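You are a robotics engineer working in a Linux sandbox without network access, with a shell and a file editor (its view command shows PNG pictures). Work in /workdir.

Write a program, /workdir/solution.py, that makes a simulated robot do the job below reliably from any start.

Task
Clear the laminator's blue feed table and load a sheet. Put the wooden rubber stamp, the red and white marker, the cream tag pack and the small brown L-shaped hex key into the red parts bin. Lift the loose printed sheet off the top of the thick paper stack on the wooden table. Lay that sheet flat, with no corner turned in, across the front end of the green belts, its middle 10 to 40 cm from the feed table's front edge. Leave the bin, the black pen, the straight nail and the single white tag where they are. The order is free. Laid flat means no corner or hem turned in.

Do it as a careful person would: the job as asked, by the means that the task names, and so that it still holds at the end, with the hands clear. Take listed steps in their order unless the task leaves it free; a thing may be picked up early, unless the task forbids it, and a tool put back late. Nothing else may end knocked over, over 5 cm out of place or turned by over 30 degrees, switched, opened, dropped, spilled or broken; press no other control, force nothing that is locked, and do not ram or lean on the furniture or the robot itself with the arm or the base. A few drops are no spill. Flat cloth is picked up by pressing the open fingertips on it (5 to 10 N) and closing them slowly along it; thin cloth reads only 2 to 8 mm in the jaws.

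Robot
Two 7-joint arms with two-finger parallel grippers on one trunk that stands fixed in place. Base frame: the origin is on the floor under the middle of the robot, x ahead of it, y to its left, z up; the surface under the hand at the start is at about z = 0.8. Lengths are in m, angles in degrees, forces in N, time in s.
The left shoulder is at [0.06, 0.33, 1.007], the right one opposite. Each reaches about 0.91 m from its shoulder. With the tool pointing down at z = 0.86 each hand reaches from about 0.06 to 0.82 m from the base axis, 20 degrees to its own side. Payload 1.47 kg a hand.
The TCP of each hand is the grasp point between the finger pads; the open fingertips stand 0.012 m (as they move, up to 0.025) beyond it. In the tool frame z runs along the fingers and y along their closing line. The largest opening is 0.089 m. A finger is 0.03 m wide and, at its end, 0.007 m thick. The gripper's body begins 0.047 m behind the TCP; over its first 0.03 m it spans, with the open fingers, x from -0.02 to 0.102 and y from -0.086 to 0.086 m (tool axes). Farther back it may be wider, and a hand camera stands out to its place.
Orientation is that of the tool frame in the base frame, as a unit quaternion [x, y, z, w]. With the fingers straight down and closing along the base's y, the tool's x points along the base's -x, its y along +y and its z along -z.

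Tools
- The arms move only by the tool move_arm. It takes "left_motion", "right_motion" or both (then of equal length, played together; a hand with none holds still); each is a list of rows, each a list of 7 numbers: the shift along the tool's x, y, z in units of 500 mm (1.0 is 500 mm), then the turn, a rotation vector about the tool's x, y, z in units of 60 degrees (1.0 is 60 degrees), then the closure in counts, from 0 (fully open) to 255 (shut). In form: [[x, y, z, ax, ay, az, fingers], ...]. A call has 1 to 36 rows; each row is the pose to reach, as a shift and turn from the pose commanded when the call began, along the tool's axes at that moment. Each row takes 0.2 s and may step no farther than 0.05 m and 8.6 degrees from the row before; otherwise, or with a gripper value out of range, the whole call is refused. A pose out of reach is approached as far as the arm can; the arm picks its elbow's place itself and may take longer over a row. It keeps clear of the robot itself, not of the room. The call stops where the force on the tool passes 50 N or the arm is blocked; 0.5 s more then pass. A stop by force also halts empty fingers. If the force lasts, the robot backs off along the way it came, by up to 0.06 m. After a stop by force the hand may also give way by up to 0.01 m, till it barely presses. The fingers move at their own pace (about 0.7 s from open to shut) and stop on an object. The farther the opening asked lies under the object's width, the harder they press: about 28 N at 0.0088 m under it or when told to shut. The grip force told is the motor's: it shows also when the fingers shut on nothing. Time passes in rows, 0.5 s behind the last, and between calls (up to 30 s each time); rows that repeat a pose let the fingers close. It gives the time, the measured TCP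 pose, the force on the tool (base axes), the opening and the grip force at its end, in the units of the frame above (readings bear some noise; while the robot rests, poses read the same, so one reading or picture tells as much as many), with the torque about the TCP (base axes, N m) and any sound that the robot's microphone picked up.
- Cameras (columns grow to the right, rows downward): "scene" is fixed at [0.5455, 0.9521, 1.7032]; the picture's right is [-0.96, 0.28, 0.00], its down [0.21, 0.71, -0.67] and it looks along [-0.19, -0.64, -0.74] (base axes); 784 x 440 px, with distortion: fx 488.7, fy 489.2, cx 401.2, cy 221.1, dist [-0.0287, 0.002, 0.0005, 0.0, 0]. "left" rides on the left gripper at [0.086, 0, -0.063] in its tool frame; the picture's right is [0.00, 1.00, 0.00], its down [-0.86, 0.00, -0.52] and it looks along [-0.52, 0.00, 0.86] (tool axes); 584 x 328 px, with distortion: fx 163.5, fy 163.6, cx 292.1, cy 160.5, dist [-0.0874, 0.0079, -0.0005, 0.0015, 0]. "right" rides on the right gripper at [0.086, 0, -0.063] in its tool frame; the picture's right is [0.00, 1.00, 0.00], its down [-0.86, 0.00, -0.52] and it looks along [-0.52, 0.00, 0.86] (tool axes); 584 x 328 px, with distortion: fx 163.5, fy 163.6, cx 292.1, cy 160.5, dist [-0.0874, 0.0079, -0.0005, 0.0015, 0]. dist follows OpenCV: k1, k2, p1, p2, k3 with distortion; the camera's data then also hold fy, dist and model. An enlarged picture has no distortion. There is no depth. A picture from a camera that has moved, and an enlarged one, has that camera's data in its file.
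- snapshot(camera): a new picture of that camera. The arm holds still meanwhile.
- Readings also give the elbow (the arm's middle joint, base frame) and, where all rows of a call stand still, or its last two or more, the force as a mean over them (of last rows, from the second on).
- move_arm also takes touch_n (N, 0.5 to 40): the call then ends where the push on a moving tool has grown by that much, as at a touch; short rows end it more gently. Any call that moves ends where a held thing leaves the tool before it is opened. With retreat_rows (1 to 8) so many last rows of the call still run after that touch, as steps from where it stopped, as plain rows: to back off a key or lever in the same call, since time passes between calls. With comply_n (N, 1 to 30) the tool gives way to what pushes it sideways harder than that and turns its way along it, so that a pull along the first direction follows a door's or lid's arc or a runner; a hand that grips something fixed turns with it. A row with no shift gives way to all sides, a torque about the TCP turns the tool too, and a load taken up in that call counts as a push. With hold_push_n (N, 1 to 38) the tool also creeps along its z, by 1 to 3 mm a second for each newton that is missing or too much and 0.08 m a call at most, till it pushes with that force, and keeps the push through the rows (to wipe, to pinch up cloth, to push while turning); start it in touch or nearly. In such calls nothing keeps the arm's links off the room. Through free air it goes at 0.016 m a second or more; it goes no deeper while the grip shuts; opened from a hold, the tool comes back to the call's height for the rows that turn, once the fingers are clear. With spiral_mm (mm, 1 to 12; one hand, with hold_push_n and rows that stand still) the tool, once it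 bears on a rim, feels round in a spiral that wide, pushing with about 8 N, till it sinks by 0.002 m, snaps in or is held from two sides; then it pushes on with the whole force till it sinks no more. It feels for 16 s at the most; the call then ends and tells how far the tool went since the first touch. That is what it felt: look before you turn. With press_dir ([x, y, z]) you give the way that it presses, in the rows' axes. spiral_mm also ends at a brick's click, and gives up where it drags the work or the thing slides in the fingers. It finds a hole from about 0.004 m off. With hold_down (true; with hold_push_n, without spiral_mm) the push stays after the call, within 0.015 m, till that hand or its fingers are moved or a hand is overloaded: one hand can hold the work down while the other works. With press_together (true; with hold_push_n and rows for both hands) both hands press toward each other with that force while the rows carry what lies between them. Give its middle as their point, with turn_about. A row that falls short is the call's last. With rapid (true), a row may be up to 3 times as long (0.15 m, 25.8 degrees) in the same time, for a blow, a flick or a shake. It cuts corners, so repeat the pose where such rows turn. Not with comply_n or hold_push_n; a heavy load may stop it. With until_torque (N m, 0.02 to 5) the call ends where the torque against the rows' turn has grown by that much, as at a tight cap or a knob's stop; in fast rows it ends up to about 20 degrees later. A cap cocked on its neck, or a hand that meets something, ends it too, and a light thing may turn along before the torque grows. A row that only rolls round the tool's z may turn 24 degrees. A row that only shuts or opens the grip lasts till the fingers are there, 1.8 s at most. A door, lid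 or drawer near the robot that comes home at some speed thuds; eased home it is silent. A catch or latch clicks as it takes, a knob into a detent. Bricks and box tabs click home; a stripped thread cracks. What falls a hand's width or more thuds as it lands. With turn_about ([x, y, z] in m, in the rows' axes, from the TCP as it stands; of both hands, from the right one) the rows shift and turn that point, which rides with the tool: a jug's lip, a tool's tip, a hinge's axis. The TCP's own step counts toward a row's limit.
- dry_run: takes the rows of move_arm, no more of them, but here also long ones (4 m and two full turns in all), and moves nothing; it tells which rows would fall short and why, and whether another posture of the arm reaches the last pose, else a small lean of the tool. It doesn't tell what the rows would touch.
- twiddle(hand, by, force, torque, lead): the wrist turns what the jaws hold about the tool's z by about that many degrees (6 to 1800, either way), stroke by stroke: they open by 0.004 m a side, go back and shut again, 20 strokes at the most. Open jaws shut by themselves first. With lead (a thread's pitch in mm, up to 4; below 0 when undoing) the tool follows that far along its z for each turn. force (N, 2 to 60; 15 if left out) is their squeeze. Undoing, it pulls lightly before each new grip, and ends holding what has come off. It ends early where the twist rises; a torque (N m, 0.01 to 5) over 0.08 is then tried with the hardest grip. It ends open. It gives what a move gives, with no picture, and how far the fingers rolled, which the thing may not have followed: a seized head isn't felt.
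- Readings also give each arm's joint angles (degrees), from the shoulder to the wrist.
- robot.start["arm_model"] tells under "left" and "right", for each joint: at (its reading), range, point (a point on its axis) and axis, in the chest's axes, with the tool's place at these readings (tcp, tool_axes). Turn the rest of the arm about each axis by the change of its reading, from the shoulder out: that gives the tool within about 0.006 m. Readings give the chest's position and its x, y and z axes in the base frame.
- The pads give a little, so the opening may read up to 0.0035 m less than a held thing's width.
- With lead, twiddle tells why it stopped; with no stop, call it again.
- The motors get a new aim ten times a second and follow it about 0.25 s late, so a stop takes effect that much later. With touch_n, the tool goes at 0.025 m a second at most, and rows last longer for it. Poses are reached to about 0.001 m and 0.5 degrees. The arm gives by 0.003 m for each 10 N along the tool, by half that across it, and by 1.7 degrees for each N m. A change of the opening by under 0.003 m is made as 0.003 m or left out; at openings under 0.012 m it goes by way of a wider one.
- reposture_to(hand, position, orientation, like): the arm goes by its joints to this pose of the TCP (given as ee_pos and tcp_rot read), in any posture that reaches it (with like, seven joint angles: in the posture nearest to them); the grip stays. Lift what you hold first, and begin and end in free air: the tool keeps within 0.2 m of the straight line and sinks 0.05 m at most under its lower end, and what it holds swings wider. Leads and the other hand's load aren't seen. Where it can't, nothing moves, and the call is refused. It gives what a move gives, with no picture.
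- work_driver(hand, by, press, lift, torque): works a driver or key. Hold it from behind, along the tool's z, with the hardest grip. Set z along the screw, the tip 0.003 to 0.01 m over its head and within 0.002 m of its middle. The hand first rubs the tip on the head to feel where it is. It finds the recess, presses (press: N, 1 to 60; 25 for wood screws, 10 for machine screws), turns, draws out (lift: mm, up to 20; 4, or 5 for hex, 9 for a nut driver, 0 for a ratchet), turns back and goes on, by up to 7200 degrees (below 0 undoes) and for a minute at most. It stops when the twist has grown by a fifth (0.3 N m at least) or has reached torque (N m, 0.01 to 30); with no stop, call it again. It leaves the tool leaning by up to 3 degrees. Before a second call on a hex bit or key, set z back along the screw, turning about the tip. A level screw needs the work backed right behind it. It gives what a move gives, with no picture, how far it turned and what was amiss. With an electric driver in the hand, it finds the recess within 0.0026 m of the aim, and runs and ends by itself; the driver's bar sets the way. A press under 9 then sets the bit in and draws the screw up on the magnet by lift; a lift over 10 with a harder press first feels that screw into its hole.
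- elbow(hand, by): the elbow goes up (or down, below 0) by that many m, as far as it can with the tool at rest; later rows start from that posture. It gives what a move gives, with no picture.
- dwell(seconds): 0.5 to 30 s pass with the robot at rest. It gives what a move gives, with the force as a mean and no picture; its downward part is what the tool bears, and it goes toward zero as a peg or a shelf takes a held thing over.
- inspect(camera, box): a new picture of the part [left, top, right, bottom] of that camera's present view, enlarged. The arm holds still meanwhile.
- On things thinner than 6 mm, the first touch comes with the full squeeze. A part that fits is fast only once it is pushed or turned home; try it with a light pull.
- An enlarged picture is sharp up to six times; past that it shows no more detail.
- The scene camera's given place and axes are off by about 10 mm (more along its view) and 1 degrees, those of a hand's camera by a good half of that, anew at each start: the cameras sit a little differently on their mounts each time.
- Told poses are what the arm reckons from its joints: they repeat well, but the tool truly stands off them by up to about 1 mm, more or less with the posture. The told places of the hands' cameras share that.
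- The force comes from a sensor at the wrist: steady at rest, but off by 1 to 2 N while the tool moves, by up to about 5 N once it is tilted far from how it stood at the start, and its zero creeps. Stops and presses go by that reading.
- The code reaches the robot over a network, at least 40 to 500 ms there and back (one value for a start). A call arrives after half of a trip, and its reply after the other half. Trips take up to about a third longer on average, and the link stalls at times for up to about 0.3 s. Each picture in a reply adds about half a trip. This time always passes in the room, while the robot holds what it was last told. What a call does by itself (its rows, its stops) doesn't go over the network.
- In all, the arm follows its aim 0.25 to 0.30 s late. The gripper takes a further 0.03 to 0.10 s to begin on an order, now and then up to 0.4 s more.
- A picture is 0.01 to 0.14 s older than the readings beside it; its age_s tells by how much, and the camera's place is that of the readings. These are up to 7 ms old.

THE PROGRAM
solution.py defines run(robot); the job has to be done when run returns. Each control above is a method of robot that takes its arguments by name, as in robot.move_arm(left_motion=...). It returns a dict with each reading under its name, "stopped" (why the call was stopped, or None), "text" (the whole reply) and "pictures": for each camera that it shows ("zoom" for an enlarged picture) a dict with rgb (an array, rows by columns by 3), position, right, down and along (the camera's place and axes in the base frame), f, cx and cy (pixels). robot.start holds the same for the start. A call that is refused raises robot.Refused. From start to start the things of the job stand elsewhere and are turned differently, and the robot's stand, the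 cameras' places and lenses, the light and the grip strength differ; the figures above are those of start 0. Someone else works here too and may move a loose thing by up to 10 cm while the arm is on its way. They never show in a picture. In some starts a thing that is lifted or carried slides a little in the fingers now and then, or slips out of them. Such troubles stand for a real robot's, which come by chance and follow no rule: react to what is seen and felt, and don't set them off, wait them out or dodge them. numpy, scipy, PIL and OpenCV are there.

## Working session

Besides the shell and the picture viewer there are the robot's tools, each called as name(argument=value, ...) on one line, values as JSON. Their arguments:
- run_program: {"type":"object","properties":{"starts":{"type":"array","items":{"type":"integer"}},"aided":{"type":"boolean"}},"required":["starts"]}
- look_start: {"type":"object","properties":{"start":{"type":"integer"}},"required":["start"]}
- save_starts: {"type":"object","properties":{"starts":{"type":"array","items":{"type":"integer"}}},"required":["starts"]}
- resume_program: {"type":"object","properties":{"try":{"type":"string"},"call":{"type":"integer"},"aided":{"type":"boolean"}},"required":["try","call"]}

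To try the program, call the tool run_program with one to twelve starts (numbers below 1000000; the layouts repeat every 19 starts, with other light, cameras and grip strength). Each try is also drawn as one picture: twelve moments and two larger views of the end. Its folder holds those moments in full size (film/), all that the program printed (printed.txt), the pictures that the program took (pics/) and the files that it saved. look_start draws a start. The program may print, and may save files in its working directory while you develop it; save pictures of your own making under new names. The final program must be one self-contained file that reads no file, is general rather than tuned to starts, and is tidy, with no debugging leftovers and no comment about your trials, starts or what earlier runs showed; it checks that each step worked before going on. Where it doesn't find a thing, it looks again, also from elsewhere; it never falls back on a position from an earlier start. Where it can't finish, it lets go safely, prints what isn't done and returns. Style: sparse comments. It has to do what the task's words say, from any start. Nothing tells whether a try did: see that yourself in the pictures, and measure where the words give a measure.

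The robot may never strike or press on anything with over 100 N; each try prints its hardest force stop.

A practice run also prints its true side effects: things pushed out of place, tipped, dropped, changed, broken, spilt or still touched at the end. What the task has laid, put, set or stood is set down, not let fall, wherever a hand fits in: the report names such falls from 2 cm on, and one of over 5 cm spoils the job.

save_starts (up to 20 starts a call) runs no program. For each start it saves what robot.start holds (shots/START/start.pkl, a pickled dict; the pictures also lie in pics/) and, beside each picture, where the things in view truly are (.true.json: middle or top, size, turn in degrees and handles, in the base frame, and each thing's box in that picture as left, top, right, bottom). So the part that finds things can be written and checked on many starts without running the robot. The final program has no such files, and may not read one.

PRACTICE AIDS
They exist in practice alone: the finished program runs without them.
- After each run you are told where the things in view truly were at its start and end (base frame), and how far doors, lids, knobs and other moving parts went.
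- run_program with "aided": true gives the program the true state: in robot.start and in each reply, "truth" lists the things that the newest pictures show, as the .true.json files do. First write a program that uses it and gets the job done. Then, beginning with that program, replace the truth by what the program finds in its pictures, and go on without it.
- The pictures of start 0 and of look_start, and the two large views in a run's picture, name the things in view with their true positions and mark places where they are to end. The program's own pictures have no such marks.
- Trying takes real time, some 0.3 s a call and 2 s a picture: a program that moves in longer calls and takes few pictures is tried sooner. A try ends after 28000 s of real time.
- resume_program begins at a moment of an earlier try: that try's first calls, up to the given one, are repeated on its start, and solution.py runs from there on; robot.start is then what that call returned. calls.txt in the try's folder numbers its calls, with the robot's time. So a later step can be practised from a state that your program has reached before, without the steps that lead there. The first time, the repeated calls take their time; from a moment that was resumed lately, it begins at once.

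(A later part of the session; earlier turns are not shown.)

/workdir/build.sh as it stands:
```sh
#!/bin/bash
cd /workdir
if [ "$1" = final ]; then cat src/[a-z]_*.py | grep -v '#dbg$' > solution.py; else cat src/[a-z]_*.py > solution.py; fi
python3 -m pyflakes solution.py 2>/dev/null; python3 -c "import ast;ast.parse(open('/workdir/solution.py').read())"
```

```bash
cd /workdir && cat src/d_see.py
```

```text
def colours(view, white):
    """Stores with a view its colour classes, given the colour of the bare table top."""
    rgb = cv2.GaussianBlur(view.rgb.astype(np.float32), (0, 0), 0.8) / white + 2
    R, G, B = np.moveaxis(rgb, -1, 0)
    r, b = R / G, B / G
    level = np.percentile(G, 90)
    red = ((r > 1.6) & (b > 0.7) | (r > 2.4)) & (R > 26)
    view.balanced, view.hidden = rgb, view.cover(view.hand, 0.02)
    view.classes = {
        "red": red,
        "wood": (r > 1.13) & (b < 0.73) & (R > 30) & ~red,
        "cream": (r > 0.95) & (r < 1.17) & (b > 0.7) & (b < 0.925) & (G > 0.5 * level),
        "white": (r > 0.88) & (r < 1.25) & (b > 0.925) & (b < 1.2) & (G > 0.4 * level),
    }
    smooth = cv2.GaussianBlur(b, (0, 0), 1.3)
    bare = np.median(smooth[view.classes["white"]]).clip(0.985, 1.02) if view.classes["white"].any() else 1.0
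    view.classes["ivory"] = (view.classes["cream"] | view.classes["white"]) & (smooth < bare - 0.03)
    view.votes = {name: np.where(view.hidden, 0, np.where(shown, 1, -1)).astype(np.int8)
                  for name, shown in view.classes.items()}
    view.votes["wood"][red] = 0
    return view


def blobs(mask, least):
    """Pixel lists (column, row) of a mask's patches, the largest first."""
    count, labels, stats, _ = cv2.connectedComponentsWithStats(mask.astype(np.uint8), connectivity=4)
    order = [i for i in np.argsort(-stats[:, 4]) if i and stats[i, 4] >= least]
    return [np.argwhere(labels == i)[:, ::-1] for i in order[:6]]


# ---------------------------------------------------------------- feed table and camera mount

def blue(top):
    return (top[..., 2] > 1.7 * top[..., 0]) & (top[..., 2] > 1.2 * top[..., 1]) & (top[..., 2] > 40)


def rough_table(view):
    """Front edge (x) and middle (y) of the feed table from the front bar of its blue frame, or None."""
    xs, ys = np.arange(0.0, 0.7, 0.005), np.arange(-0.8, 1.0, 0.005)
    bars = blobs(ndi.binary_opening(blue(view.overhead(view.rgb, xs, ys, TABLE)), np.ones((2, 25))), 250)
    if not bars:
        return None
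    y, x = ys[bars[0][:, 0]], xs[bars[0][:, 1]]
    return (np.percentile(x, 10), (y.min() + y.max()) / 2) if 0.7 < np.ptp(y) < 0.9 else None


def front_edge(views, front, middle):
    xs, ys = front + np.arange(-0.08, 0.08, 0.001), middle + np.arange(-0.15, 0.15, 0.005)
    bars = [blue(view.overhead(view.rgb, xs, ys, TABLE)) for view in views]
    edges = np.concatenate([xs[bar.argmax(0)][bar.sum(0) > 12] for bar in bars])
    return np.median(edges) if len(edges) else front


def table_white(views, front, middle):
    xs, ys = front + np.arange(0.1, 0.45, 0.004), middle + np.arange(-0.3, 0.25, 0.004)
    top = np.concatenate([view.overhead(view.rgb, xs, ys, TABLE).reshape(-1, 3) for view in views])
    top = top[(top.max(1) < 245) & (top.min(1) > 0.7 * top.max(1)) & (top.min(1) > 20)]
    top = top[top[:, 1] > 0.6 * np.percentile(top[:, 1], 80)]
    return np.median(top / top[:, 1:2], 0).astype(np.float32)


def belt_points(view, white, front, middle):
    """Rays (camera axes) to points on the belts' centre lines, and the points' y."""
    xs, ys = front + np.arange(0.12, 0.7, 0.008), middle + np.arange(-0.33, 0.33, 0.001)
    shown = view.rgb / white * ~view.cover(view.hand, 0.06)[..., None]
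    top = ndi.gaussian_filter1d(view.overhead(shown, xs, ys, TABLE), 1.2, axis=1)
    belts = (top[..., 0] < 0.96 * top[..., 1]) & (top[..., 0] < 0.6 * ndi.grey_closing(top[..., 0], (1, 65)))
    points = []
    for x, row, belt in zip(xs, top, belts):
        for span, in ndi.find_objects(ndi.label(belt)[0]):
            if not 36 < span.stop - span.start < 58 or span.start < 16 or span.stop > len(ys) - 17:
                continue
            dark, edges = np.median(row[span, 0]), []
            for end, way in ((span.start, -1), (span.stop - 1, 1)):
                index = end + way * np.arange(-6, 15)
                bare, light = row[index[-4:]].mean(0), row[index, 0]
                half = (bare[0] + dark) / 2
                k = np.argmax(light > half)
                if k and bare.min() > 0.86 * bare.max() and bare[0] > 1.7 * dark:
                    edges.append(index[k - 1] + way * (half - light[k - 1]) / (light[k] - light[k - 1]))
            if len(edges) == 2:
                points.append([x, ys[0] + 0.001 * np.mean(edges), TABLE])
    points = np.reshape(points, (-1, 3))
    return (points - view.p) @ view.R, points[:, 1]


def calibrate(views, white, front, middle):
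    """The camera mount that makes the belts straight and the same in all views, and the belts' middle."""
    rays, ys = zip(*[belt_points(view, white, front, middle) for view in views])
    order = np.sort(np.concatenate(ys))
    counts = np.searchsorted(order, order + 0.012) - np.searchsorted(order, order - 0.012)
    lines = []
    for y in order[np.argsort(-counts)][:np.count_nonzero(counts > 20)]:
        if all(abs(y - other) > 0.06 for other in lines):
            lines.append(y)
    if len(lines) < 3:
        raise Trouble("the belts are not clear enough to check the camera against")
    nearest = [np.abs(y[:, None] - lines).argmin(1) for y in ys]

    def misfit(a):
        errors = [a[:3] / 0.006, a[3:6] / 0.01, a[6:7] / 0.05]
        for view, d, k in zip(views, rays, nearest):
            view.correct(a[:6])
            d = d @ view.R.T
            points = view.p + d * (TABLE - view.p[2]) / d[:, 2:]
            noise = 0.0005 + 0.5 * np.linalg.norm(points - view.p, axis=1) / view.focal[0]
            errors.append((points[:, 1] - a[7:][k] - a[6] * (points[:, 0] - front - 0.3)) / noise)
        return np.concatenate(errors)

    a = least_squares(misfit, np.r_[np.zeros(7), lines], loss="soft_l1", f_scale=0.5, x_scale=0.001).x
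    misfit(a)
    return a[:6], (a[7:].min() + a[7:].max()) / 2 + 0.006 if 0.4 < np.ptp(a[7:]) < 0.46 else middle


# ---------------------------------------------------------------- things

@dataclass(eq=False)
class Shape:
    """A thing in one way of lying; its x runs along it and its z starts at its foot."""
    name: str
    parts: dict                     # convex pieces by colour
    bulk: list                      # boxes that hold it, as (x range, y range, top)
    anchor: tuple = (0, 0, 0)       # middle of the main patch of its first colour
    grip: tuple = (0, 0)            # width between the jaws, and height of the gripped place
    along: tuple = (0, 0)           # stretch of its x where it may be gripped
    pitch: tuple = (-12, 35)
    round: bool = False

    def boxes(self, pose):
        return [placed(block(x, y, (0, top)), pose) for x, y, top in self.bulk]


def bin_shell():
    def slab(x, y, top):
        points = block(x, y, (0.0, top))
        points[:, :2] *= np.where(points[:, 2:] > 0, [0.94 + 0.06 * top / 0.126, 1], [0.94, 0.96])
        return points
    w, front, back = 0.075, -0.118, 0.115
    sides = [slab((s * w, s * (w - thick)), (front, end), 0.125)
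             for s in (-1, 1) for thick, end in ((0.003, back), (0.011, front + 0.003))]
    return sides + [slab((-w, w), (back - 0.003, back), 0.125), slab((-w, w), (front, back - 0.003), 0.065)]


def tipped(pieces, R):
    """The stamp's pieces when it is turned about its knob and the knob lies on the table."""
    return [(piece - [0, 0, 0.062]) @ R.T + [0, 0, 0.0157] for piece in pieces]


STAMP_PARTS = [block((-0.031, 0.031), (-0.0155, 0.0155), (0.002, 0.02)), rod((0, 0, 0.02), (0, 0, 0.05), 0.007),
               ball(np.array([0, 0, 0.062]), 0.0157)]
BIN = Shape("bin", {"red": bin_shell()}, [((-0.075, 0.075), (-0.118, 0.118), 0.126)], (0, 0, 0.08))
STAMP = Shape("stamp", {"wood": STAMP_PARTS},
              [((-0.031, 0.031), (-0.016, 0.016), 0.021), ((-0.015, 0.015), (-0.015, 0.015), 0.078)],
              (0, 0, 0.033), (0.031, 0.062), round=True)
STAMP_ON_SIDE = Shape("stamp on its side", {"wood": tipped(STAMP_PARTS, turn("YZ", 90, 90))},
                      [((-0.062, 0.016), (-0.031, 0.031), 0.032)], (-0.035, 0, 0.016), (0.031, 0.0157), pitch=(-10, 10))
STAMP_ON_END = Shape("stamp on its end", {"wood": tipped(STAMP_PARTS, turn("Y", 108))},
                     [((-0.069, 0.016), (-0.016, 0.016), 0.064)], (-0.028, 0, 0.025), (0.031, 0.0157), pitch=(-8, 8))
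PACK = Shape("tag pack", {"cream": [block((-0.046, 0.046), (-0.0195, 0.0195), (0.036,))]},
             [((-0.046, 0.046), (-0.02, 0.02), 0.036)], (0, 0, 0.036), (0.039, 0.025), (-0.028, 0.028))
PACK_ON_SIDE = Shape("tag pack on its side", {"ivory": [block((-0.046, 0.046), (-0.018, 0.018), (0.004, 0.039))]},
                     [((-0.046, 0.046), (-0.019, 0.019), 0.039)], (0, 0, 0.025), (0.036, 0.027), (-0.025, 0.025))
MARKER = Shape("marker", {"red": [rod((0.02, 0, 0.009), (0.067, 0, 0.009), 0.009),
                                  block((-0.067, -0.061), (-0.007, 0.007), (0.013,))],
                          "white": [rod((-0.057, 0, 0.009), (0.017, 0, 0.009), 0.008)]},
               [((-0.068, 0.068), (-0.01, 0.01), 0.018)], (0.044, 0, 0.009), (0.017, 0.009), (-0.025, 0.002), (-12, 30))
KEY = Shape("hex key", {}, [((-0.01, 0.049), (-0.012, 0.012), 0.003)], grip=(0.0215, 0.002), pitch=(0, 0))


def agreement(views, shape, pose):
    """Sum of the votes under a shape's outline, and the mean vote of each piece that is in view."""
    pieces = [(colour, placed(piece, pose)) for colour, group in shape.parts.items() for piece in group]
    total = 0.0
    for view in views:
        for colour in shape.parts:
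            window, mask = view.outline([piece for own, piece in pieces if own == colour])
            total += int(view.votes[colour][window][mask].sum()) * {"white": 0.2, "ivory": 0.4}.get(colour, 1.0)
    return total


def likeness(views, shape, pose):
    """Mean vote under the worst-fitting piece of a shape; -1 if most of it is out of view."""
    means, seen = [], []
    for colour, pieces in shape.parts.items():
        for piece in pieces:
            parts = [view.outline([placed(piece, pose)]) for view in views]
            votes = np.concatenate([view.votes[colour][window][mask] for view, (window, mask) in zip(views, parts)])
            seen.append(np.count_nonzero(votes) > 25)
            means += [votes.sum() / np.count_nonzero(votes)] if seen[-1] else []
    return min(means) if np.mean(seen) > 0.6 else -1.0


def refine(views, shape, pose, reach=0.008, free_height=False):
    """Climbs to the pose of best agreement."""
    pose = np.array(pose, float)
    spin = np.degrees(1 / max(np.abs(np.vstack(pieces)[:, :2]).max() for pieces in shape.parts.values()))
    best = agreement(views, shape, pose)
    while reach > 0.0003:
        along, across = turn("Z", pose[3])[:, :2].T
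        moves = [(*along, 0), (*across, 0), (0, 0, 0, spin), (*across * 0.6, spin), (*across * 0.6, -spin)]
        if free_height:
            sight = (views[0].p - pose[:3]) / np.linalg.norm(views[0].p - pose[:3])
            moves += [(*UP, 0), (*sight, 0)]
        before = best
        for move in np.array(moves) * reach:
            for trial in (pose + move, pose - move):
                score = agreement(views, shape, trial)
                if score > best:
                    best, pose = score, trial
                    break
        if best == before:
            reach /= 2
    return pose, best


def find_shape(views, shape, allowed, height=TABLE):
    """Best pose of a shape whose middle passes the test `allowed`, and its agreement; or None."""
    spots, found = [], []
    for view in views:
        for pixels in blobs(ndi.binary_closing(view.votes[next(iter(shape.parts))] > 0, iterations=2), 80):
            spot = view.on_plane(pixels[::1 + len(pixels) // 300], height + shape.anchor[2]).mean(0)
            poses = [np.r_[spot - turn("Z", a) @ shape.anchor, a] for a in np.arange(-180.0, 180, 12)]
            poses = [pose for pose in poses if allowed(pose)]
            if not poses or any(np.linalg.norm(spot - other) < 0.008 for other in spots):
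                continue
            spots.append(spot)
            scores = np.array([agreement(views, shape, pose) for pose in poses])
            peaks = np.flatnonzero((scores >= np.roll(scores, 1)) & (scores >= np.roll(scores, -1)) & (scores > 0))
            found += [refine(views, shape, poses[k]) for k in peaks[np.argsort(-scores[peaks])][:3]]
    good = [(pose, score) for pose, score in found if allowed(pose) and likeness(views, shape, pose) > 0.15]
    return max(good, key=lambda item: item[1], default=None)


def patch_pose(view, mask, floor, height):
    """Middle and long direction of a mask's largest patch, taken to lie at a height above a floor; or None."""
    for pixels in blobs(ndi.binary_opening(ndi.binary_closing(mask, iterations=4)), 60)[:1]:
        points = view.on_plane(pixels, floor + height)[:, :2]
        spread, axes = np.linalg.eigh(np.cov(points.T))
        if spread[0] > 0.0025 ** 2 and spread[1] > 0.008 ** 2:
            return np.r_[points.mean(0), floor, heading(axes[:, 1])]
    return None


def key_trace(view, xs, ys, height, others):
    """Overhead map (0 to 1) of thin lines that are browner or darker than both their sides."""
    top = np.log(view.overhead(view.balanced, xs, ys, height + 0.002) + 4)
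    disc = cv2.getStructuringElement(cv2.MORPH_ELLIPSE, (9, 9))
    tint = cv2.GaussianBlur(top[..., 0] - top[..., 1], (0, 0), 0.7)
    brown = cv2.morphologyEx(tint, cv2.MORPH_TOPHAT, disc) / 0.35
    dark = cv2.morphologyEx(top[..., 0], cv2.MORPH_BLACKHAT, disc) / 0.4 * (tint > -0.05)
    free = view.overhead(~view.cover(others, 0.002) & ~view.hidden, xs, ys, height + 0.002) > 0.99
    return ((np.maximum(brown, dark) - 0.15) / 0.85).clip(0, 1) * ndi.binary_erosion(free, iterations=2)


def find_key(views, area, others, allowed, height=TABLE):
    """Pose of the hex key: its origin lies inside the bend, its x along the long leg. None if there is none."""
    xs, ys = np.arange(area[0], area[2], 0.001), np.arange(area[1], area[3], 0.001)
    grid = np.stack(np.meshgrid(xs, ys, indexing="ij"), -1)
    trace = np.max([key_trace(view, xs, ys, height, others) for view in views], 0) * allowed(grid)
    spots, padded, smooth = np.argwhere(trace > 0.3), np.pad(trace, 45), cv2.GaussianBlur(trace, (0, 0), 1.0)
    long = np.c_[np.linspace(-22, 24, 13), np.zeros(13)]
    short = np.c_[np.full(4, -27.0), np.linspace(6, 17, 4)]
    beside = np.vstack([long[2::2] + [0, 6], long[::2] - [0, 6], short[1:] + [6, 0], short - [6, 0],
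                        [[35, 0], [40, 0], [-35, 0], [-27, -8], [-27, 27]]])
    pattern = np.vstack([long, short, beside])

    def score(values, side):
        """Side 0 stands for a key whose short leg points up."""
        first, second = values[..., :13].mean(-1), values[..., 13:17].mean(-1)
        if side == 0:
            return 0.6 * np.percentile(values[..., :13], 20, axis=-1) - 2 * values[..., 17:].mean(-1)
        return 0.5 * np.minimum(first, second) + 0.35 * first + 0.15 * second - values[..., 17:].mean(-1)

    def offsets(angle, side):
        return (pattern * [1, side or 1]) @ turn("Z", angle)[:2, :2].T

    if not len(spots):
        return None
    best = []
    for side in (1, -1, 0):
        for angle in np.arange(-180.0, 180, 4):
            index = spots[:, None] + np.round(offsets(angle, side)).astype(int) + 45
            scores = score(padded[index[..., 0], index[..., 1]], side)
            best.append((scores.max(), *spots[scores.argmax()], angle, side))
    quality, *start, side = max(best)
    print("   key quality", round(quality, 2), side)  #dbg
    if quality < 0.3:
        return None
    a = minimize(lambda a: -score(ndi.map_coordinates(smooth, (offsets(a[2], side) + a[:2]).T, order=1), side), start,
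                 method="Nelder-Mead", options={"initial_simplex": start + np.vstack([np.zeros(3), 2 * np.eye(3)])}).x
    middle = np.array([xs[0] + 0.001 * a[0], ys[0] + 0.001 * a[1], height, a[2]])
    return np.r_[placed(np.array([-0.02, 0.009 * side, 0]), middle), a[2]]
```

```bash
cd /workdir && cat src/d_sheet.py src/e_plan.py src/f_job.py
```

```text
# ---------------------------------------------------------------- the sheet

WIDTH, LENGTH = 0.312, 0.457
SHEET = Shape("sheet", {"cream": [block((-0.218, 0.218), (-0.142, 0.142), (0.001,))]},
              [((-LENGTH / 2, LENGTH / 2), (-WIDTH / 2, WIDTH / 2), 0.001)])


def sheet_edge(view, front, middle):
    """Middle of the near edge of the sheet on the stack and the heading of its length, or None."""
    xs, ys, guess = front + np.arange(-0.15, 0.6, 0.002), middle + np.arange(0.2, 1.0, 0.002), TABLE + 0.24
    light = view.overhead(view.balanced[..., :2].mean(-1), xs, ys, guess)
    hidden = view.overhead(~view.hidden, xs, ys, guess) < 0.99
    paper = ndi.binary_fill_holes(ndi.binary_closing(light > 0.85 * np.percentile(light, 90), iterations=2))
    for pixels in blobs(ndi.binary_opening(paper, iterations=8), 24000)[:1]:
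        corners = cv2.boxPoints(cv2.minAreaRect(pixels))[:, ::-1] * 0.002 + [xs[0], ys[0]]
        near, far = corners[np.argsort(corners[:, 1])].reshape(2, 2, 2).mean(1)
        pose = np.r_[near, guess, heading(far - near)]
        half = np.linalg.norm(np.diff(corners[np.argsort(corners[:, 1])[:2]], axis=0)) / 2
        across, along = np.linspace(-0.8, 0.8, 30) * half, np.linspace(0.02, 0.2, 30)
        rims = [rim(view, placed(np.c_[u + 0 * v, v + 0 * u, 0 * u * v], pose), turn("Z", pose[3] + out)[:, 0])
                for u, v, out in ((0, across, 180), (along, half, 90), (along, -half, -90))]
        if min(map(len, rims)) < 8:
            return None
        end, left, right = rims
        angle = pose[3] - np.degrees(np.arctan(theilslopes(*((end - pose[:3]) @ turn("Z", pose[3]))[:, :2].T)[0]))
        end, left, right = (np.median(points @ turn("Z", angle), 0) for points in rims)
        scale = WIDTH / (left[1] - right[1])
        if 0.8 < scale < 1.25:
            return np.r_[view.p + scale * (turn("Z", angle) @ [end[0], (left[1] + right[1]) / 2, guess] - view.p), angle]
    return None


def rim(view, points, outward):
    """Where the light falls most steeply on the way out past each point."""
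    shifts = np.arange(-0.025, 0.025, 0.0005)
    lines = points[:, None] + shifts[:, None] * outward
    uv = view.project(lines).astype(np.float32)
    light, seen = (cv2.remap(image.astype(np.float32), uv[..., 0], uv[..., 1], cv2.INTER_LINEAR)
                   for image in (view.balanced[..., 1], ~view.hidden))
    steepest = ndi.gaussian_filter1d(light, 2, axis=1, order=1).argmin(1)
    return lines[np.arange(len(points)), steepest][seen.min(1) > 0.99]


# ---------------------------------------------------------------- planning

BIN_FLOOR, BIN_RIM = TABLE + 0.004, TABLE + 0.126
BIN_WALLS = [((s * inner, s * 0.4), (-0.118, 0.4), top) for s in (-1, 1) for inner, top in ((0.068, 0.04), (0.07, 0.126))]
BIN_WALLS += [((s * 0.062, s * 0.4), (-0.118, -0.11), 0.126) for s in (-1, 1)]
BIN_WALLS += [((-0.4, 0.4), (0.099, 0.4), 0.126), ((-0.4, 0.4), (-0.4, -0.108), 0.065)]


def clearance(points, obstacles):
    """Least distance of each set of points from boxes that stand on the table, given as (bulk, pose)."""
    least = np.full(len(points), 0.05, np.float32)
    x, y, z = np.ascontiguousarray(np.moveaxis(points, -1, 0), np.float32)
    for bulk, pose in obstacles:
        px, py, pz, c, s = np.float32([*pose[:3], np.cos(np.radians(pose[3])), np.sin(np.radians(pose[3]))])
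        u, v = (x - px) * c + (y - py) * s, (y - py) * c - (x - px) * s
        for xs, ys, top in bulk:
            du, dv = (abs(w - (a + b) / 2) - abs(b - a) / 2 for w, (a, b) in ((u, xs), (v, ys)))
            least = np.minimum(least, np.maximum(np.maximum(du, dv), z - (pz + top)).min(1))
    return least


def reach_left(p, R, side="left"):
    """What is left of the arm's reach and of the wrist's roll at tool poses, the lesser, as a length."""
    along = R[..., 2]
    wrist = p - 0.247 * along - SHOULDER[side]
    ahead = (wrist * along).sum(-1)
    stretch = np.hypot(ahead, np.linalg.norm(wrist - ahead[..., None] * along, axis=-1) - 0.076)
    roll = abs(wrap(heading(R[..., 0]) - heading(p - SHOULDER[side])))
    return np.minimum(0.646 - stretch, (150 - roll) * 0.001)


def carry(points, p, R):
    return p[:, None] + points @ R.transpose(0, 2, 1)


@dataclass
class Plan:
    """How a thing is gripped (TCP and axes in its own frame) and where the hand lets it go in the bin."""
    shape: Shape
    hold: tuple
    gape: float
    ajar: float
    release: tuple
    lift: float                     # height above the release at which all is clear of the rim
    drop: float                     # height of the release above the floor
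    rest: np.ndarray
    margins: np.ndarray
    cost: float

    def grasp(self, pose):
        return placed(self.hold[0], pose), turn("Z", pose[3]) @ self.hold[1]

    def room(self, pose, obstacles):
        p, R = self.grasp(pose)
        return clearance(carry(np.vstack(hand_parts(self.gape)), p[None], R[None]), obstacles)[0]


def grips(shape, spin, pitch, along):
    width, height = shape.grip
    R = facing(spin if shape.round else 180 * np.round(spin / 180), pitch)
    room = height - 0.0015 - 0.016 * abs(np.sin(np.radians(pitch)))
    depth = np.minimum(0.012, room / np.cos(np.radians(pitch)))
    return np.c_[along, 0 * along, height + 0 * along] + R[..., 2] * (depth - fingertip(width))[:, None], R


def plan_transfer(shape, pose, around, bin_pose, stored, gape, hold=None, seed=0):
    """Searches grip and place together for the most room round the hand and the least fall."""
    ajar = shape.grip[0] + 0.008
    parts = hand_parts(gape)
    open_hand, pads, loose_hand = np.vstack(parts), len(parts[0]) * 2, np.vstack(hand_parts(ajar))
    (x0, x1), (y0, y1), top = shape.bulk[0]
    foot = path(*[(x, y, 0) for x, y in ((x0, y0), (x1, y0), (x1, y1), (x0, y1), (x0, y0))], spacing=0.012)
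    foot = np.vstack([foot, line((x0, 0, 0), (x1, 0, 0), 0.012)])
    inside = [(other.bulk, at) for other, at in stored if other is not KEY]
    walls = [(BIN_WALLS, bin_pose)]
    wanted_y = {KEY: 0.06, MARKER: 0.06, PACK: -0.01, PACK_ON_SIDE: -0.01}.get(shape, -0.07)

    def judge(a):
        x, y, yaw, tilt, roll, drop = a[3:]
        n = len(x)
        if hold is None:
            q, S = grips(shape, *a[:3])
            p, R = placed(q, pose), turn("Z", pose[3]) @ S
            hand = carry(open_hand, p, R)
            picking = np.minimum(clearance(hand, around), hand[:, pads:, 2].min(1) - pose[2] - 0.004)
            reach = np.minimum(reach_left(p, R), reach_left(p + 0.14 * UP, R))
        else:
            q, S, picking, reach = np.tile(hold[0], (n, 1)), np.tile(hold[1], (n, 1, 1)), np.full(n, 0.05), 0.05
        lying = turn("ZYX", yaw, tilt, roll)
        spot = placed(np.c_[x, y, np.full(n, BIN_FLOOR - TABLE)], bin_pose)
        p, R = spot + (lying @ q[..., None])[..., 0], lying @ S
        hand, thing = carry(loose_hand, p, R), carry(foot, spot, lying)
        raised = drop + BIN_FLOOR - np.minimum(hand[..., 2].min(1), thing[..., 2].min(1))
        p, hand, thing = p + raised[:, None] * UP, hand + raised[:, None, None] * UP, thing + raised[:, None, None] * UP
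        lift = BIN_RIM + 0.02 - BIN_FLOOR - drop
        reach = np.minimum(reach, np.minimum(reach_left(p, R), reach_left(p + lift[:, None] * UP, R)))
        margins = np.array([picking, clearance(hand, walls + inside), clearance(thing, walls), reach])
        squeeze = np.array([0.003, 0.0, 0.004, 0.0])[:, None] - margins
        squeeze = np.vstack([squeeze, -0.004 - clearance(thing, inside)]) / 0.004
        cost = (np.exp(squeeze.clip(max=1)) + 3 * (squeeze - 1).clip(0)).sum(0)
        cost += (raised / 0.03) ** 2 + (raised - 0.014).clip(0) * 40 + 1.2 * abs(y - wanted_y)
        cost += (a[1] / 110) ** 2 + 3 * abs(a[2]) + (shape.bulk[-1][2] / 0.078) ** 2 * (tilt ** 2 + roll ** 2) / 100
        return cost, margins, (q, S), (p, R), lift, np.c_[spot[:, :2], np.full(n, BIN_FLOOR), yaw]

    bounds = [(-269, 269), shape.pitch, shape.along, (-0.05, 0.05), (-0.09, 0.08), (-200, 200), (-35, 35), (-14, 14), (0, 0.04)]
    best = min((differential_evolution(lambda a: judge(a)[0], bounds, strategy="randtobest1bin", popsize=22, maxiter=100,
                                       tol=0.005, seed=3 * seed + k, polish=False, vectorized=True, updating="deferred")
                for k in range(3)), key=lambda found: found.fun).x
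    cost, margins, (q, S), (p, R), lift, rest = judge(best[:, None])
    plan_transfer.best = best  #dbg
    return Plan(shape, (q[0], S[0]), gape, ajar, (p[0], R[0]), lift[0], best[-1], rest[0], margins[:, 0], cost[0])


def fixtures(front, middle):
    """The side guide, its clamps, and the wooden table with the stack."""
    bulk = [((0.15, 0.62), (0.246, 0.28), 0.05), ((0.2, 0.5), (0.25, 0.45), 0.075), ((-0.1, 1.0), (0.33, 1.0), 0.26)]
    return bulk, np.array([front, middle, TABLE, 0.0])


# ---------------------------------------------------------------- the workplace

THINGS = {"hex key": [KEY], "marker": [MARKER], "tag pack": [PACK, PACK_ON_SIDE], "stamp": [STAMP, STAMP_ON_SIDE, STAMP_ON_END]}
# Looks at the table, in its own frame: TCP, camera side, pitch, and the patches (x range, y range) to enlarge.
LOOKS = [((0.27, -0.06, 1.12), -90, 20, [((0.05, 0.49), (-0.36, -0.12)), ((0.05, 0.49), (-0.18, 0.06))]),
         ((0.27, 0.08, 1.12), 90, 20, [((0.05, 0.49), (0.02, 0.26))])]
MORE_LOOKS = [((0.14, 0.0, 1.12), 0, 25, [((0.16, 0.46), (-0.37, 0.05)), ((0.16, 0.46), (-0.05, 0.37))]),
              ((0.42, -0.2, 1.1), -50, 30, [((0.42, 0.8), (-0.37, -0.1))]),
              ((0.45, 0.12, 1.12), 40, 30, [((0.42, 0.8), (0.1, 0.37))])]
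BIN_LOOK = ((0.42, 0.0, 1.06), -10, 35)


class Workplace:
    """The robot, and what it has found out about the feed table and the bin."""

    def __init__(self, robot):
        self.robot = robot
        self.left, self.right = Arm(robot, "left"), Arm(robot, "right")
        self.eye = Eye(self.left)
        self.front = self.middle = self.bin = None

    def at(self, x, y, z):
        return np.array([self.front + x, self.middle + y, z])

    def patch(self, x, y, z=(TABLE, TABLE + 0.02)):
        return block(x, y, z) + self.at(0, 0, 0)

    def rise(self, arm, height=1.0):
        if arm.p[2] < height:
            arm.move([*arm.p[:2], height])

    def stand(self, spot, yaw, pitch):
        """Brings the left hand to a place to look from; empty fingers open on the way."""
        self.rise(self.left)
        if self.left.width:
            self.left.width = OPEN
        pose = self.at(*spot), facing(yaw, pitch)
        if not self.left.move(*pose) or (yaw == -90 and abs(self.left.read("joint angles")[2]) > 60):
            self.left.reposture(*pose, like=[20, -10, 0, 105, 0, 85, yaw])
        print("   stand", yaw, self.left.read("joint angles"), self.left.read("elbow"))  #dbg

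    def let_go(self):
        """Sets down what the left hand may hold, opens it a little and lifts it."""
        arm = self.left
        if not arm.width and arm.read("opening") > 0.0008:
            arm.move([*arm.p[:2], TABLE + 0.025], touch_n=2)
        arm.grip(min(arm.read("opening") + 0.012, OPEN))
        self.rise(arm)

    def look(self, points=None, held=()):
        view = self.eye.look(points)
        view.hand += held
        return colours(view, self.eye.white)

    def find_table(self):
        pictures = self.robot.start["pictures"]
        found = rough_table(View(pictures["left"])) or rough_table(View(pictures["right"]))
        self.right.move([0.3, -0.5, 1.25])
        self.left.reposture([0.42, 0.15, 1.24], facing(-90, 20), like=[30, -10, 0, 100, 0, 90, -50])
        for y, yaw in ((0.15, -90), (0.3, -90), (0.0, -90), (0.1, 90)):
            if found is None:
                self.left.move([0.35, y, 1.25], facing(yaw, 10))
                found = rough_table(self.eye.look())
        if found is None:
            raise Trouble("the feed table is not in sight")
        self.front, self.middle = found

        views = []
        for spot, yaw, pitch in (((0.25, 0.0, 0.99), -150, 0), LOOKS[0][:3], BIN_LOOK, ((0.15, -0.05, 1.25), 0, 20),
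                                 ((0.25, -0.05, 0.98), 60, 10), LOOKS[1][:3]):
            self.stand(spot, yaw, pitch)
            views.append(self.eye.look())
        self.eye.white = table_white(views, *found)
        self.eye.mount, self.middle = calibrate(views, self.eye.white, *found)
        self.front = front_edge([views[1], views[-1]], self.front, self.middle)
        print("table", self.front, self.middle, self.eye.mount * 1000, self.eye.white)  #dbg
        self.bin = self.spot_bin([colours(view, self.eye.white) for view in views[1:4]])

    def spot_bin(self, views):
        found = find_shape(views, BIN, lambda pose: pose[0] > self.front + 0.2 and abs(pose[1] - self.middle) < 0.35)
        if found is None:
            raise Trouble("the parts bin is not in sight")
        return found[0]

    def measure_bin(self, held=list):
        """Measures the bin's place anew and returns the picture; `held` gives the bulk of what the hand holds."""
        self.stand(*BIN_LOOK)
        view = self.look(BIN.boxes(self.bin + [0, 0, 0.015, 0])[0], held())
        view.votes["red"][view.classes["wood"] | view.classes["cream"] | view.cover(self.contents(), 0.02)] = 0
        pose = refine([view], BIN, self.bin, 0.004)[0]
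        print("   bin", pose, likeness([view], BIN, pose))  #dbg
        self.bin = pose if likeness([view], BIN, pose) > 0.3 else self.spot_bin([self.look(None, held())])
        return view

    def contents(self):
        return [placed(block((-0.05, 0.05), (-0.08, 0.09), (0.0, 0.02)), self.bin)]
```

```bash
cd /workdir && cat src/g_clear.py
```

```text
# ---------------------------------------------------------------- clearing the table

class Clearing:
    """Moves the four loose things into the bin with the left hand."""

    def __init__(self, place):
        self.place, self.arm = place, place.left
        self.lying = {}             # shape and pose of what is on the table
        self.stored = {}            # the same for what is in the bin, in the bin's frame

    def on_table(self, points, wide=False):
        x, y = points[..., 0] - self.place.front, points[..., 1] - self.place.middle
        bin_x, bin_y = np.moveaxis(abs(points[..., :2] - self.place.bin[:2]), -1, 0)
        return (x > 0.02) & (y > -0.37) & (y < (0.37 if wide else 0.245)) & ((bin_x > 0.075) | (bin_y > 0.118))

    def on_plate(self, points):
        x, y = points[..., 0] - self.place.front, points[..., 1] - self.place.middle
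        return self.on_table(points) & (x > 0.096) & (y < 0.238) & (y > -0.35)

    def in_bin(self, points):
        inside = abs((points[..., :2] - self.place.bin[:2]) @ turn("Z", self.place.bin[3])[:2, :2])
        return (inside[..., 0] < 0.066) & (inside[..., 1] < 0.106)

    def bin_contents(self, besides=None):
        return [(shape, pose + self.place.bin) for name, (shape, pose) in self.stored.items() if name != besides]

    def neighbours(self, name):
        return [(shape.bulk, pose) for other, (shape, pose) in self.lying.items() if other != name and shape is not KEY]

    def recognise(self, views, name, area, wide=False, known=None):
        """A thing's way of lying and its pose within an area (x0, y0, x1, y1), or None."""
        if name == "hex key":
            others = [box for other, (shape, pose) in self.lying.items() if other != name for box in shape.boxes(pose)]
            pose = find_key(views, area, others + BIN.boxes(self.place.bin), self.on_plate)
            return None if pose is None else (KEY, pose)
        for view in views:
            view.votes["red"][view.cover(BIN.boxes(self.place.bin), 0.005)] = 0

        def allowed(pose):
            return self.on_table(pose, wide) and area[0] < pose[0] < area[2] and area[1] < pose[1] < area[3]

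        shapes = [known] if known else THINGS[name]
        found = [(match[1], shape, match[0]) for shape in shapes if (match := find_shape(views, shape, allowed))]
        return max(found, key=lambda item: item[0])[1:] if found else None

    def survey(self):
        """Finds what lies on the table, and looks from more places for what should be there."""
        place, views = self.place, []
        area = [*place.at(0.02, -0.37, 0)[:2], *place.at(0.8, 0.37, 0)[:2]]
        for looks in (LOOKS[::-1] if self.arm.R[1, 0] > 0 else LOOKS, MORE_LOOKS):
            for spot, yaw, pitch, patches in looks:
                place.stand(spot, yaw, pitch)
                views += [place.look(place.patch(*patch)) for patch in patches]
            self.lying = {}
            for name in reversed(THINGS):
                found = self.recognise(views, name, area, looks is MORE_LOOKS)
                if found:
                    self.lying[name] = found
            print("survey", {name: (shape.name, pose) for name, (shape, pose) in self.lying.items()})  #dbg
            if all(name in self.lying or name in self.stored for name in THINGS):
                break
        for name in self.lying:
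            self.stored.pop(name, None)

    def check_bin(self, name):
        """Looks into the bin and notes where the thing has come to rest, if it shows there."""
        place, view = self.place, self.place.measure_bin()
        shape, noted = self.stored.get(name, (THINGS[name][0], np.array([0, 0, BIN_FLOOR - TABLE, 0])))
        noted = noted + place.bin
        others = [box for other, pose in self.bin_contents(name) if other is not KEY for box in other.boxes(pose)]
        if shape is KEY:
            pose = find_key([view], np.r_[place.bin[:2] - 0.13, place.bin[:2] + 0.13], others, self.in_bin, BIN_FLOOR)
        elif shape is MARKER:
            barrel = view.cover(place.contents(), 0.02) & ~view.cover(others, 0.0) & (view.votes["white"] > 0)
            pose = patch_pose(view, barrel, BIN_FLOOR, 0.009)
            if pose is not None:
                pose[3] = noted[3] + wrap(pose[3] - noted[3], 180)
                pose[:3] = placed(np.array([0.02, 0, 0]), pose)
        else:
            shown = view.cover(place.contents(), 0.08) & (view.votes[next(iter(shape.parts))] > 0)
            pose = patch_pose(view, shown, noted[2], shape.anchor[2])
        print("   in bin", name, pose, noted)  #dbg
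        if pose is not None and self.in_bin(pose):
            self.stored[name] = shape, pose - place.bin

    def plan(self, name, seed, hold=None, gape=None, blocked=()):
        shape, pose = self.lying[name]
        around = self.neighbours(name) + [(BIN.bulk, self.place.bin), fixtures(self.place.front, self.place.middle)]
        for spare in (0.018, 0.011):
            plan = plan_transfer(shape, pose, around, self.place.bin, self.bin_contents(name) + list(blocked),
                                 gape or min(shape.grip[0] + spare, OPEN), hold, seed)
            print("plan", name, np.round(plan_transfer.best * [1, 1, 1e3, 1e3, 1e3, 1, 1, 1, 1e3]), np.round(plan.margins * 1000), round(plan.cost, 2))  #dbg
            if plan.margins[0] > 0.004:
                break
        return plan

    def choose(self, tries):
        """The first thing that no other one hems in; those that failed often come last."""
        plans = {}
        for name in sorted((name for name in THINGS if name in self.lying and tries[name] < 9), key=lambda name: tries[name] // 3):
            plans[name] = self.plan(name, tries[name])
            if plans[name].room(self.lying[name][1], self.neighbours(name)) > 0.004:
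                return name, plans[name]
        return max(plans.items(), key=lambda item: item[1].margins[0], default=(None, None))

    def check_hold(self, name, shape, complaint="slipped out"):
        least = 0.001 if shape is KEY else shape.grip[0] - 0.006
        if not least < self.arm.read("opening") < shape.grip[0] + 0.006:
            raise Trouble(f"the {name} {complaint}")

    def held(self, plan):
        axes = self.arm.R @ plan.hold[1].T
        return [(box - plan.hold[0]) @ axes.T + self.arm.p for box in plan.shape.boxes(np.zeros(4))]

    def aim(self, name, plan):
        """Brings the hand over a thing, measures it from close by, and returns the pose to grip it in."""
        arm, (shape, pose) = self.arm, self.lying[name]
        p, R = plan.grasp(pose)
        self.place.rise(arm)
        arm.width = plan.gape
        if not arm.follow([([*p[:2], max(p[2] + 0.1, 0.985)], R), (p + 0.07 * UP, R)]):
            raise Trouble(f"cannot get over the {name}")
        view = self.place.look(np.vstack(shape.boxes(pose))[:, None] + block((-0.02, 0.02), (-0.02, 0.02), (0,)))
        found = self.recognise([view], name, np.r_[pose[:2] - 0.075, pose[:2] + 0.075], True, shape)
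        print("close", name, found and (found[1] - pose) * [1000, 1000, 1000, 1])  #dbg
        if not found or np.linalg.norm(found[1][:2] - pose[:2]) > 0.016:
            raise Trouble(f"the {name} is no longer where it lay")
        twist = 0 if shape.round else wrap(found[1][3] - pose[3], 180 if name == "tag pack" else 360)
        if abs(twist) > 12:
            raise Trouble(f"the {name} has been turned")
        return plan.grasp(np.r_[found[1][:3], pose[3] + twist])

    def pick(self, name, plan):
        arm, shape = self.arm, plan.shape
        p, R = self.aim(name, plan)
        arm.move(p + 0.05 * UP, R)
        if arm.move(p + 0.004 * UP, touch_n=6):
            arm.move(p - (0.008 if shape is KEY else 0) * UP, step=0.001, touch_n=3)
        print("   down", arm.p - p, arm.read("wrist_force"))  #dbg
        if arm.p[2] > p[2] + 0.004:
            raise Trouble(f"the fingers met something beside the {name}")
        if shape is KEY:
            # The pads only reach so thin a thing while the fingertips bear on the table.
            arm.play([(arm.p, arm.R)] * 4, hold_push_n=7)
            arm.grip(0.0, hold_push_n=7)
        else:
            if arm.reply["stopped"]:
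                arm.move([*p[:2], arm.p[2] + 0.001], R)
            arm.grip(0.0)
        print("   gripped", arm.p - p, arm.read("opening"), arm.read("wrist_force"))  #dbg
        self.check_hold(name, shape, "was missed")
        arm.move(p + 0.02 * UP, R, step=0.01)
        self.check_hold(name, shape)
        arm.move(p + (BIN_RIM + 0.02 - TABLE) * UP, step=0.03)
        print("   lifted", arm.read("opening"), arm.read("joint angles"), arm.read("elbow"))  #dbg
        self.check_hold(name, shape)

    def bin_is_there(self, plan):
        view = self.place.look(None, self.held(plan))
        view.votes["red"][view.cover(self.place.contents(), 0.02)] = 0
        print("   over bin", likeness([view], BIN, self.place.bin), self.arm.read("joint angles"), self.arm.read("elbow"))  #dbg
        return likeness([view], BIN, self.place.bin) > 0.1

    def put(self, name, plan):
        arm, shape, blocked = self.arm, plan.shape, []
        for attempt in range(4):
            p, R = plan.release
            top = p + plan.lift * UP
            there = arm.follow([([*arm.p[:2], max(arm.p[2], top[2] + 0.005)], arm.R), (top + 0.005 * UP, R)], step=0.03)
            self.check_hold(name, shape)
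            if there and self.bin_is_there(plan):
                if arm.move(p + 0.012 * UP, touch_n=5):
                    arm.move(p - plan.drop * UP, step=0.002, touch_n=3)
                print("   put", arm.p - p, arm.read("opening"), arm.read("wrist_force"))  #dbg
                self.check_hold(name, shape)
                if arm.p[2] < p[2] + 0.022:
                    arm.grip(plan.ajar)
                    self.stored[name] = shape, plan.rest + [0, 0, max(arm.p[2] - p[2] + plan.drop, 0), 0] - self.place.bin
                    arm.move(arm.p + 0.03 * UP, step=0.008)
                    arm.move(top + 0.02 * UP, R)
                    return
                blocked.append((shape, plan.rest))
            self.place.measure_bin(lambda: self.held(plan))
            self.check_hold(name, shape)
            plan = self.plan(name, attempt + 1, plan.hold, plan.gape, blocked)
        p, R = plan.grasp(self.lying[name][1])
        arm.follow([([*p[:2], 1.0], R), (p + 0.06 * UP, R)])
        raise Trouble(f"there is no way down into the bin for the {name}")

    def run(self):
        """Returns what is left undone."""
        tries = dict.fromkeys(THINGS, 0)
        while True:
            self.survey()
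            name, plan = self.choose(tries)
            if name is None:
                return [f"the {name} is not in the bin" for name in THINGS if name not in self.stored]
            tries[name] += 1
            try:
                self.pick(name, plan)
                self.put(name, plan)
            except Trouble as trouble:
                print(f"Trying again: {trouble}.")
                self.place.let_go()
            self.check_bin(name)
```

```bash
cd /workdir && cat src/h_load.py src/z_run.py
```

```text
# ---------------------------------------------------------------- loading the sheet

STACK_LOOKS = [((0.25, 0.3, 1.3), 0, 20), ((0.2, 0.4, 1.32), 0, 30), ((0.22, 0.42, 1.3), 50, 30)]
BELT_LOOKS = [((0.2, 0.0, 1.18), 0, 30), ((0.27, -0.06, 1.15), -90, 20)]
LAST_DIP = 62


def dipped(dip, yaw=0.0):
    """Tool axes for holding the sheet: the fingers point toward +y and dip below the level."""
    return turn("ZX", yaw, 90 - dip) @ facing(0)


class Loading:
    """Takes the sheet by the end that overhangs the stack and lays it on the belts with the left hand."""

    def __init__(self, place):
        self.place, self.arm = place, place.left

    def goal(self):
        """The sheet's place: well onto the belts, short of the bin, and where the hand still reaches its end."""
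        place = self.place
        pose = np.r_[place.at(0.245, -0.008, TABLE), 90.0]
        pose[0] = max(min(pose[0], BIN.boxes(place.bin)[0][:, 0].min() - WIDTH / 2 - 0.025), place.front + 0.13)
        while pose[0] > place.front + 0.17 and reach_left(*self.arc(pose)[-1]) < 0.008:
            pose[0] -= 0.005
        return pose

    def arc(self, goal):
        """Poses that tip the hanging sheet over its far edge till it lies; it stays nearly taut, so it cannot curl under."""
        poses = []
        for angle in (85, 75, 60, 45, 30, 15, 5):
            chord = (LENGTH - 0.002 - 0.014 * (1 - angle / 90)) * turn("X", -angle) @ [0, -1, 0]
            poses.append((goal[:3] + [0, LENGTH / 2, 0] + chord, dipped(np.clip(angle + 40, LAST_DIP, 80))))
        return poses

    def find_edge(self):
        for look in STACK_LOOKS:
            self.place.stand(*look)
            edge = sheet_edge(self.place.look(), self.place.front, self.place.middle)
            print("edge", edge)  #dbg
            if edge is not None:
                return edge
        raise Trouble("the sheet is not in sight on the stack")

    def check_hold(self, complaint="slipped out"):
        if not 0.0006 < self.arm.read("opening") < 0.005:
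            raise Trouble(f"the sheet {complaint}")

    def pinch(self, edge):
        arm, place, R = self.arm, self.place, dipped(0, edge[3] - 90)
        arm.width = 0.045
        arm.move(place.at(0.22, 0.1, 1.15), facing(0))
        arm.reposture(place.at(0.22, 0.15, 1.15), R, like=[20, 0, 0, 110, -70, 115, 40])
        if not arm.move(edge[:3] - 0.07 * R[:, 2], R):
            raise Trouble("cannot get to the sheet's edge")
        if not arm.move(edge[:3], touch_n=3):
            arm.move(arm.p - 0.006 * R[:, 2], R)
        arm.grip(0.0)
        print("   pinched", arm.p - edge[:3], arm.read("opening"), arm.read("wrist_force"))  #dbg
        self.check_hold("was missed")

    def lay(self, goal):
        arm, x = self.arm, goal[0] - self.place.front
        arm.move(arm.p + 0.04 * UP, step=0.012)
        self.check_hold()
        lift = [(self.place.at(x, y, z), dipped(dip)) for y, z, dip in ((0.32, 1.3, 0), (0.27, 1.45, 0), (0.17, 1.43, 0))]
        hang = [(self.place.at(x, y, z), dipped(dip)) for y, z, dip in ((0.15, 1.33, 25), (0.17, 1.275, 65))]
        for poses, step in ((lift, 0.025), (hang, 0.02), (self.arc(goal), 0.018)):
            arm.follow(poses, step)
            print("   sheet", arm.p - poses[-1][0], arm.read("opening"), arm.read("joint angles"))  #dbg
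            self.check_hold()
        if arm.p[2] > TABLE + 0.06:
            raise Trouble("the hand does not get down with the sheet")
        arm.grip(0.03)
        arm.move(arm.p + [0, -0.025, 0.01], dipped(80), step=0.006)
        arm.move([*arm.p[:2], 1.0], facing(0))

    def back_off(self):
        """Takes the hand away from the stack, or sets the sheet's edge down if it still holds it."""
        arm = self.arm
        if arm.R[2, 2] > -0.3 and arm.p[2] < 1.1:
            arm.grip(0.045)
            arm.move(arm.p - 0.08 * arm.R[:, 2])
            arm.move(self.place.at(0.22, 0.15, 1.15))
        else:
            self.place.let_go()
        arm.move(self.place.at(0.22, 0.1, 1.15), facing(0))

    def find_laid(self):
        """Pose of the sheet if it lies spread out on the feed table, or None."""
        place, views = self.place, []
        for look in BELT_LOOKS:
            place.stand(*look)
            views.append(place.look(place.patch((0.0, 0.5), (-0.37, 0.33))))
            found = find_shape(views, SHEET, lambda pose: pose[0] > place.front and abs(pose[1] - place.middle) < 0.3)
            print("laid", found, found and likeness(views, SHEET, found[0]))  #dbg
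            if found:
                return np.r_[found[0][:3], 90 + wrap(found[0][3] - 90, 180)]
        return None

    def lies_well(self, pose):
        corners = SHEET.boxes(pose)[0]
        return (0.12 < pose[0] - self.place.front < 0.36 and abs(pose[3] - 90) < 10 and abs(pose[1] - self.place.middle) < 0.06
                and corners[:, 1].max() < self.place.middle + 0.255)

    def slide(self, pose, goal):
        """Shifts the lying sheet with the open fingertips."""
        arm, twist = self.arm, goal[3] - pose[3]
        p, R = pose[:3] + fingertip(OPEN) * UP, facing(-twist / 2)
        arm.move(p + 0.12 * UP, R)
        arm.move(p - 0.006 * UP, touch_n=4)
        if arm.p[2] < p[2] + 0.01:
            arm.move([*goal[:2], arm.p[2]], turn("Z", twist) @ R, step=0.006, hold_push_n=6)
        self.place.rise(arm)

    def run(self):
        """Returns what is left undone."""
        pose = None
        for _ in range(6):
            if pose is not None:
                self.slide(pose, self.goal())
            else:
                edge = self.find_edge()
                try:
                    self.pinch(edge)
                    self.lay(self.goal())
                except Trouble as trouble:
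                    print(f"Trying again: {trouble}.")
                    self.back_off()
            pose = self.find_laid()
            if pose is not None and self.lies_well(pose):
                return []
        return ["the sheet does not lie flat across the belts"]


def run(robot):
    import sys; sys.stdout = open("log.txt", "w", 1); np.set_printoptions(precision=4, suppress=True, linewidth=200)  #dbg
    place = Workplace(robot)
    undone = ["the table is not cleared", "the sheet is not laid"]
    try:
        place.find_table()
        undone[:1] = Clearing(place).run()
        undone[-1:] = Loading(place).run()
    except (Trouble, robot.Refused) as trouble:
        print(f"Stopped: {trouble}.")
        place.let_go()
    place.rise(place.left, 1.1)
    print("Not done: " + "; ".join(undone) + "." if undone else "Done.")
```

```bash
cd /workdir && ./build.sh && nproc && cp solution.py dev/solution_017.py
```

```text
2
```

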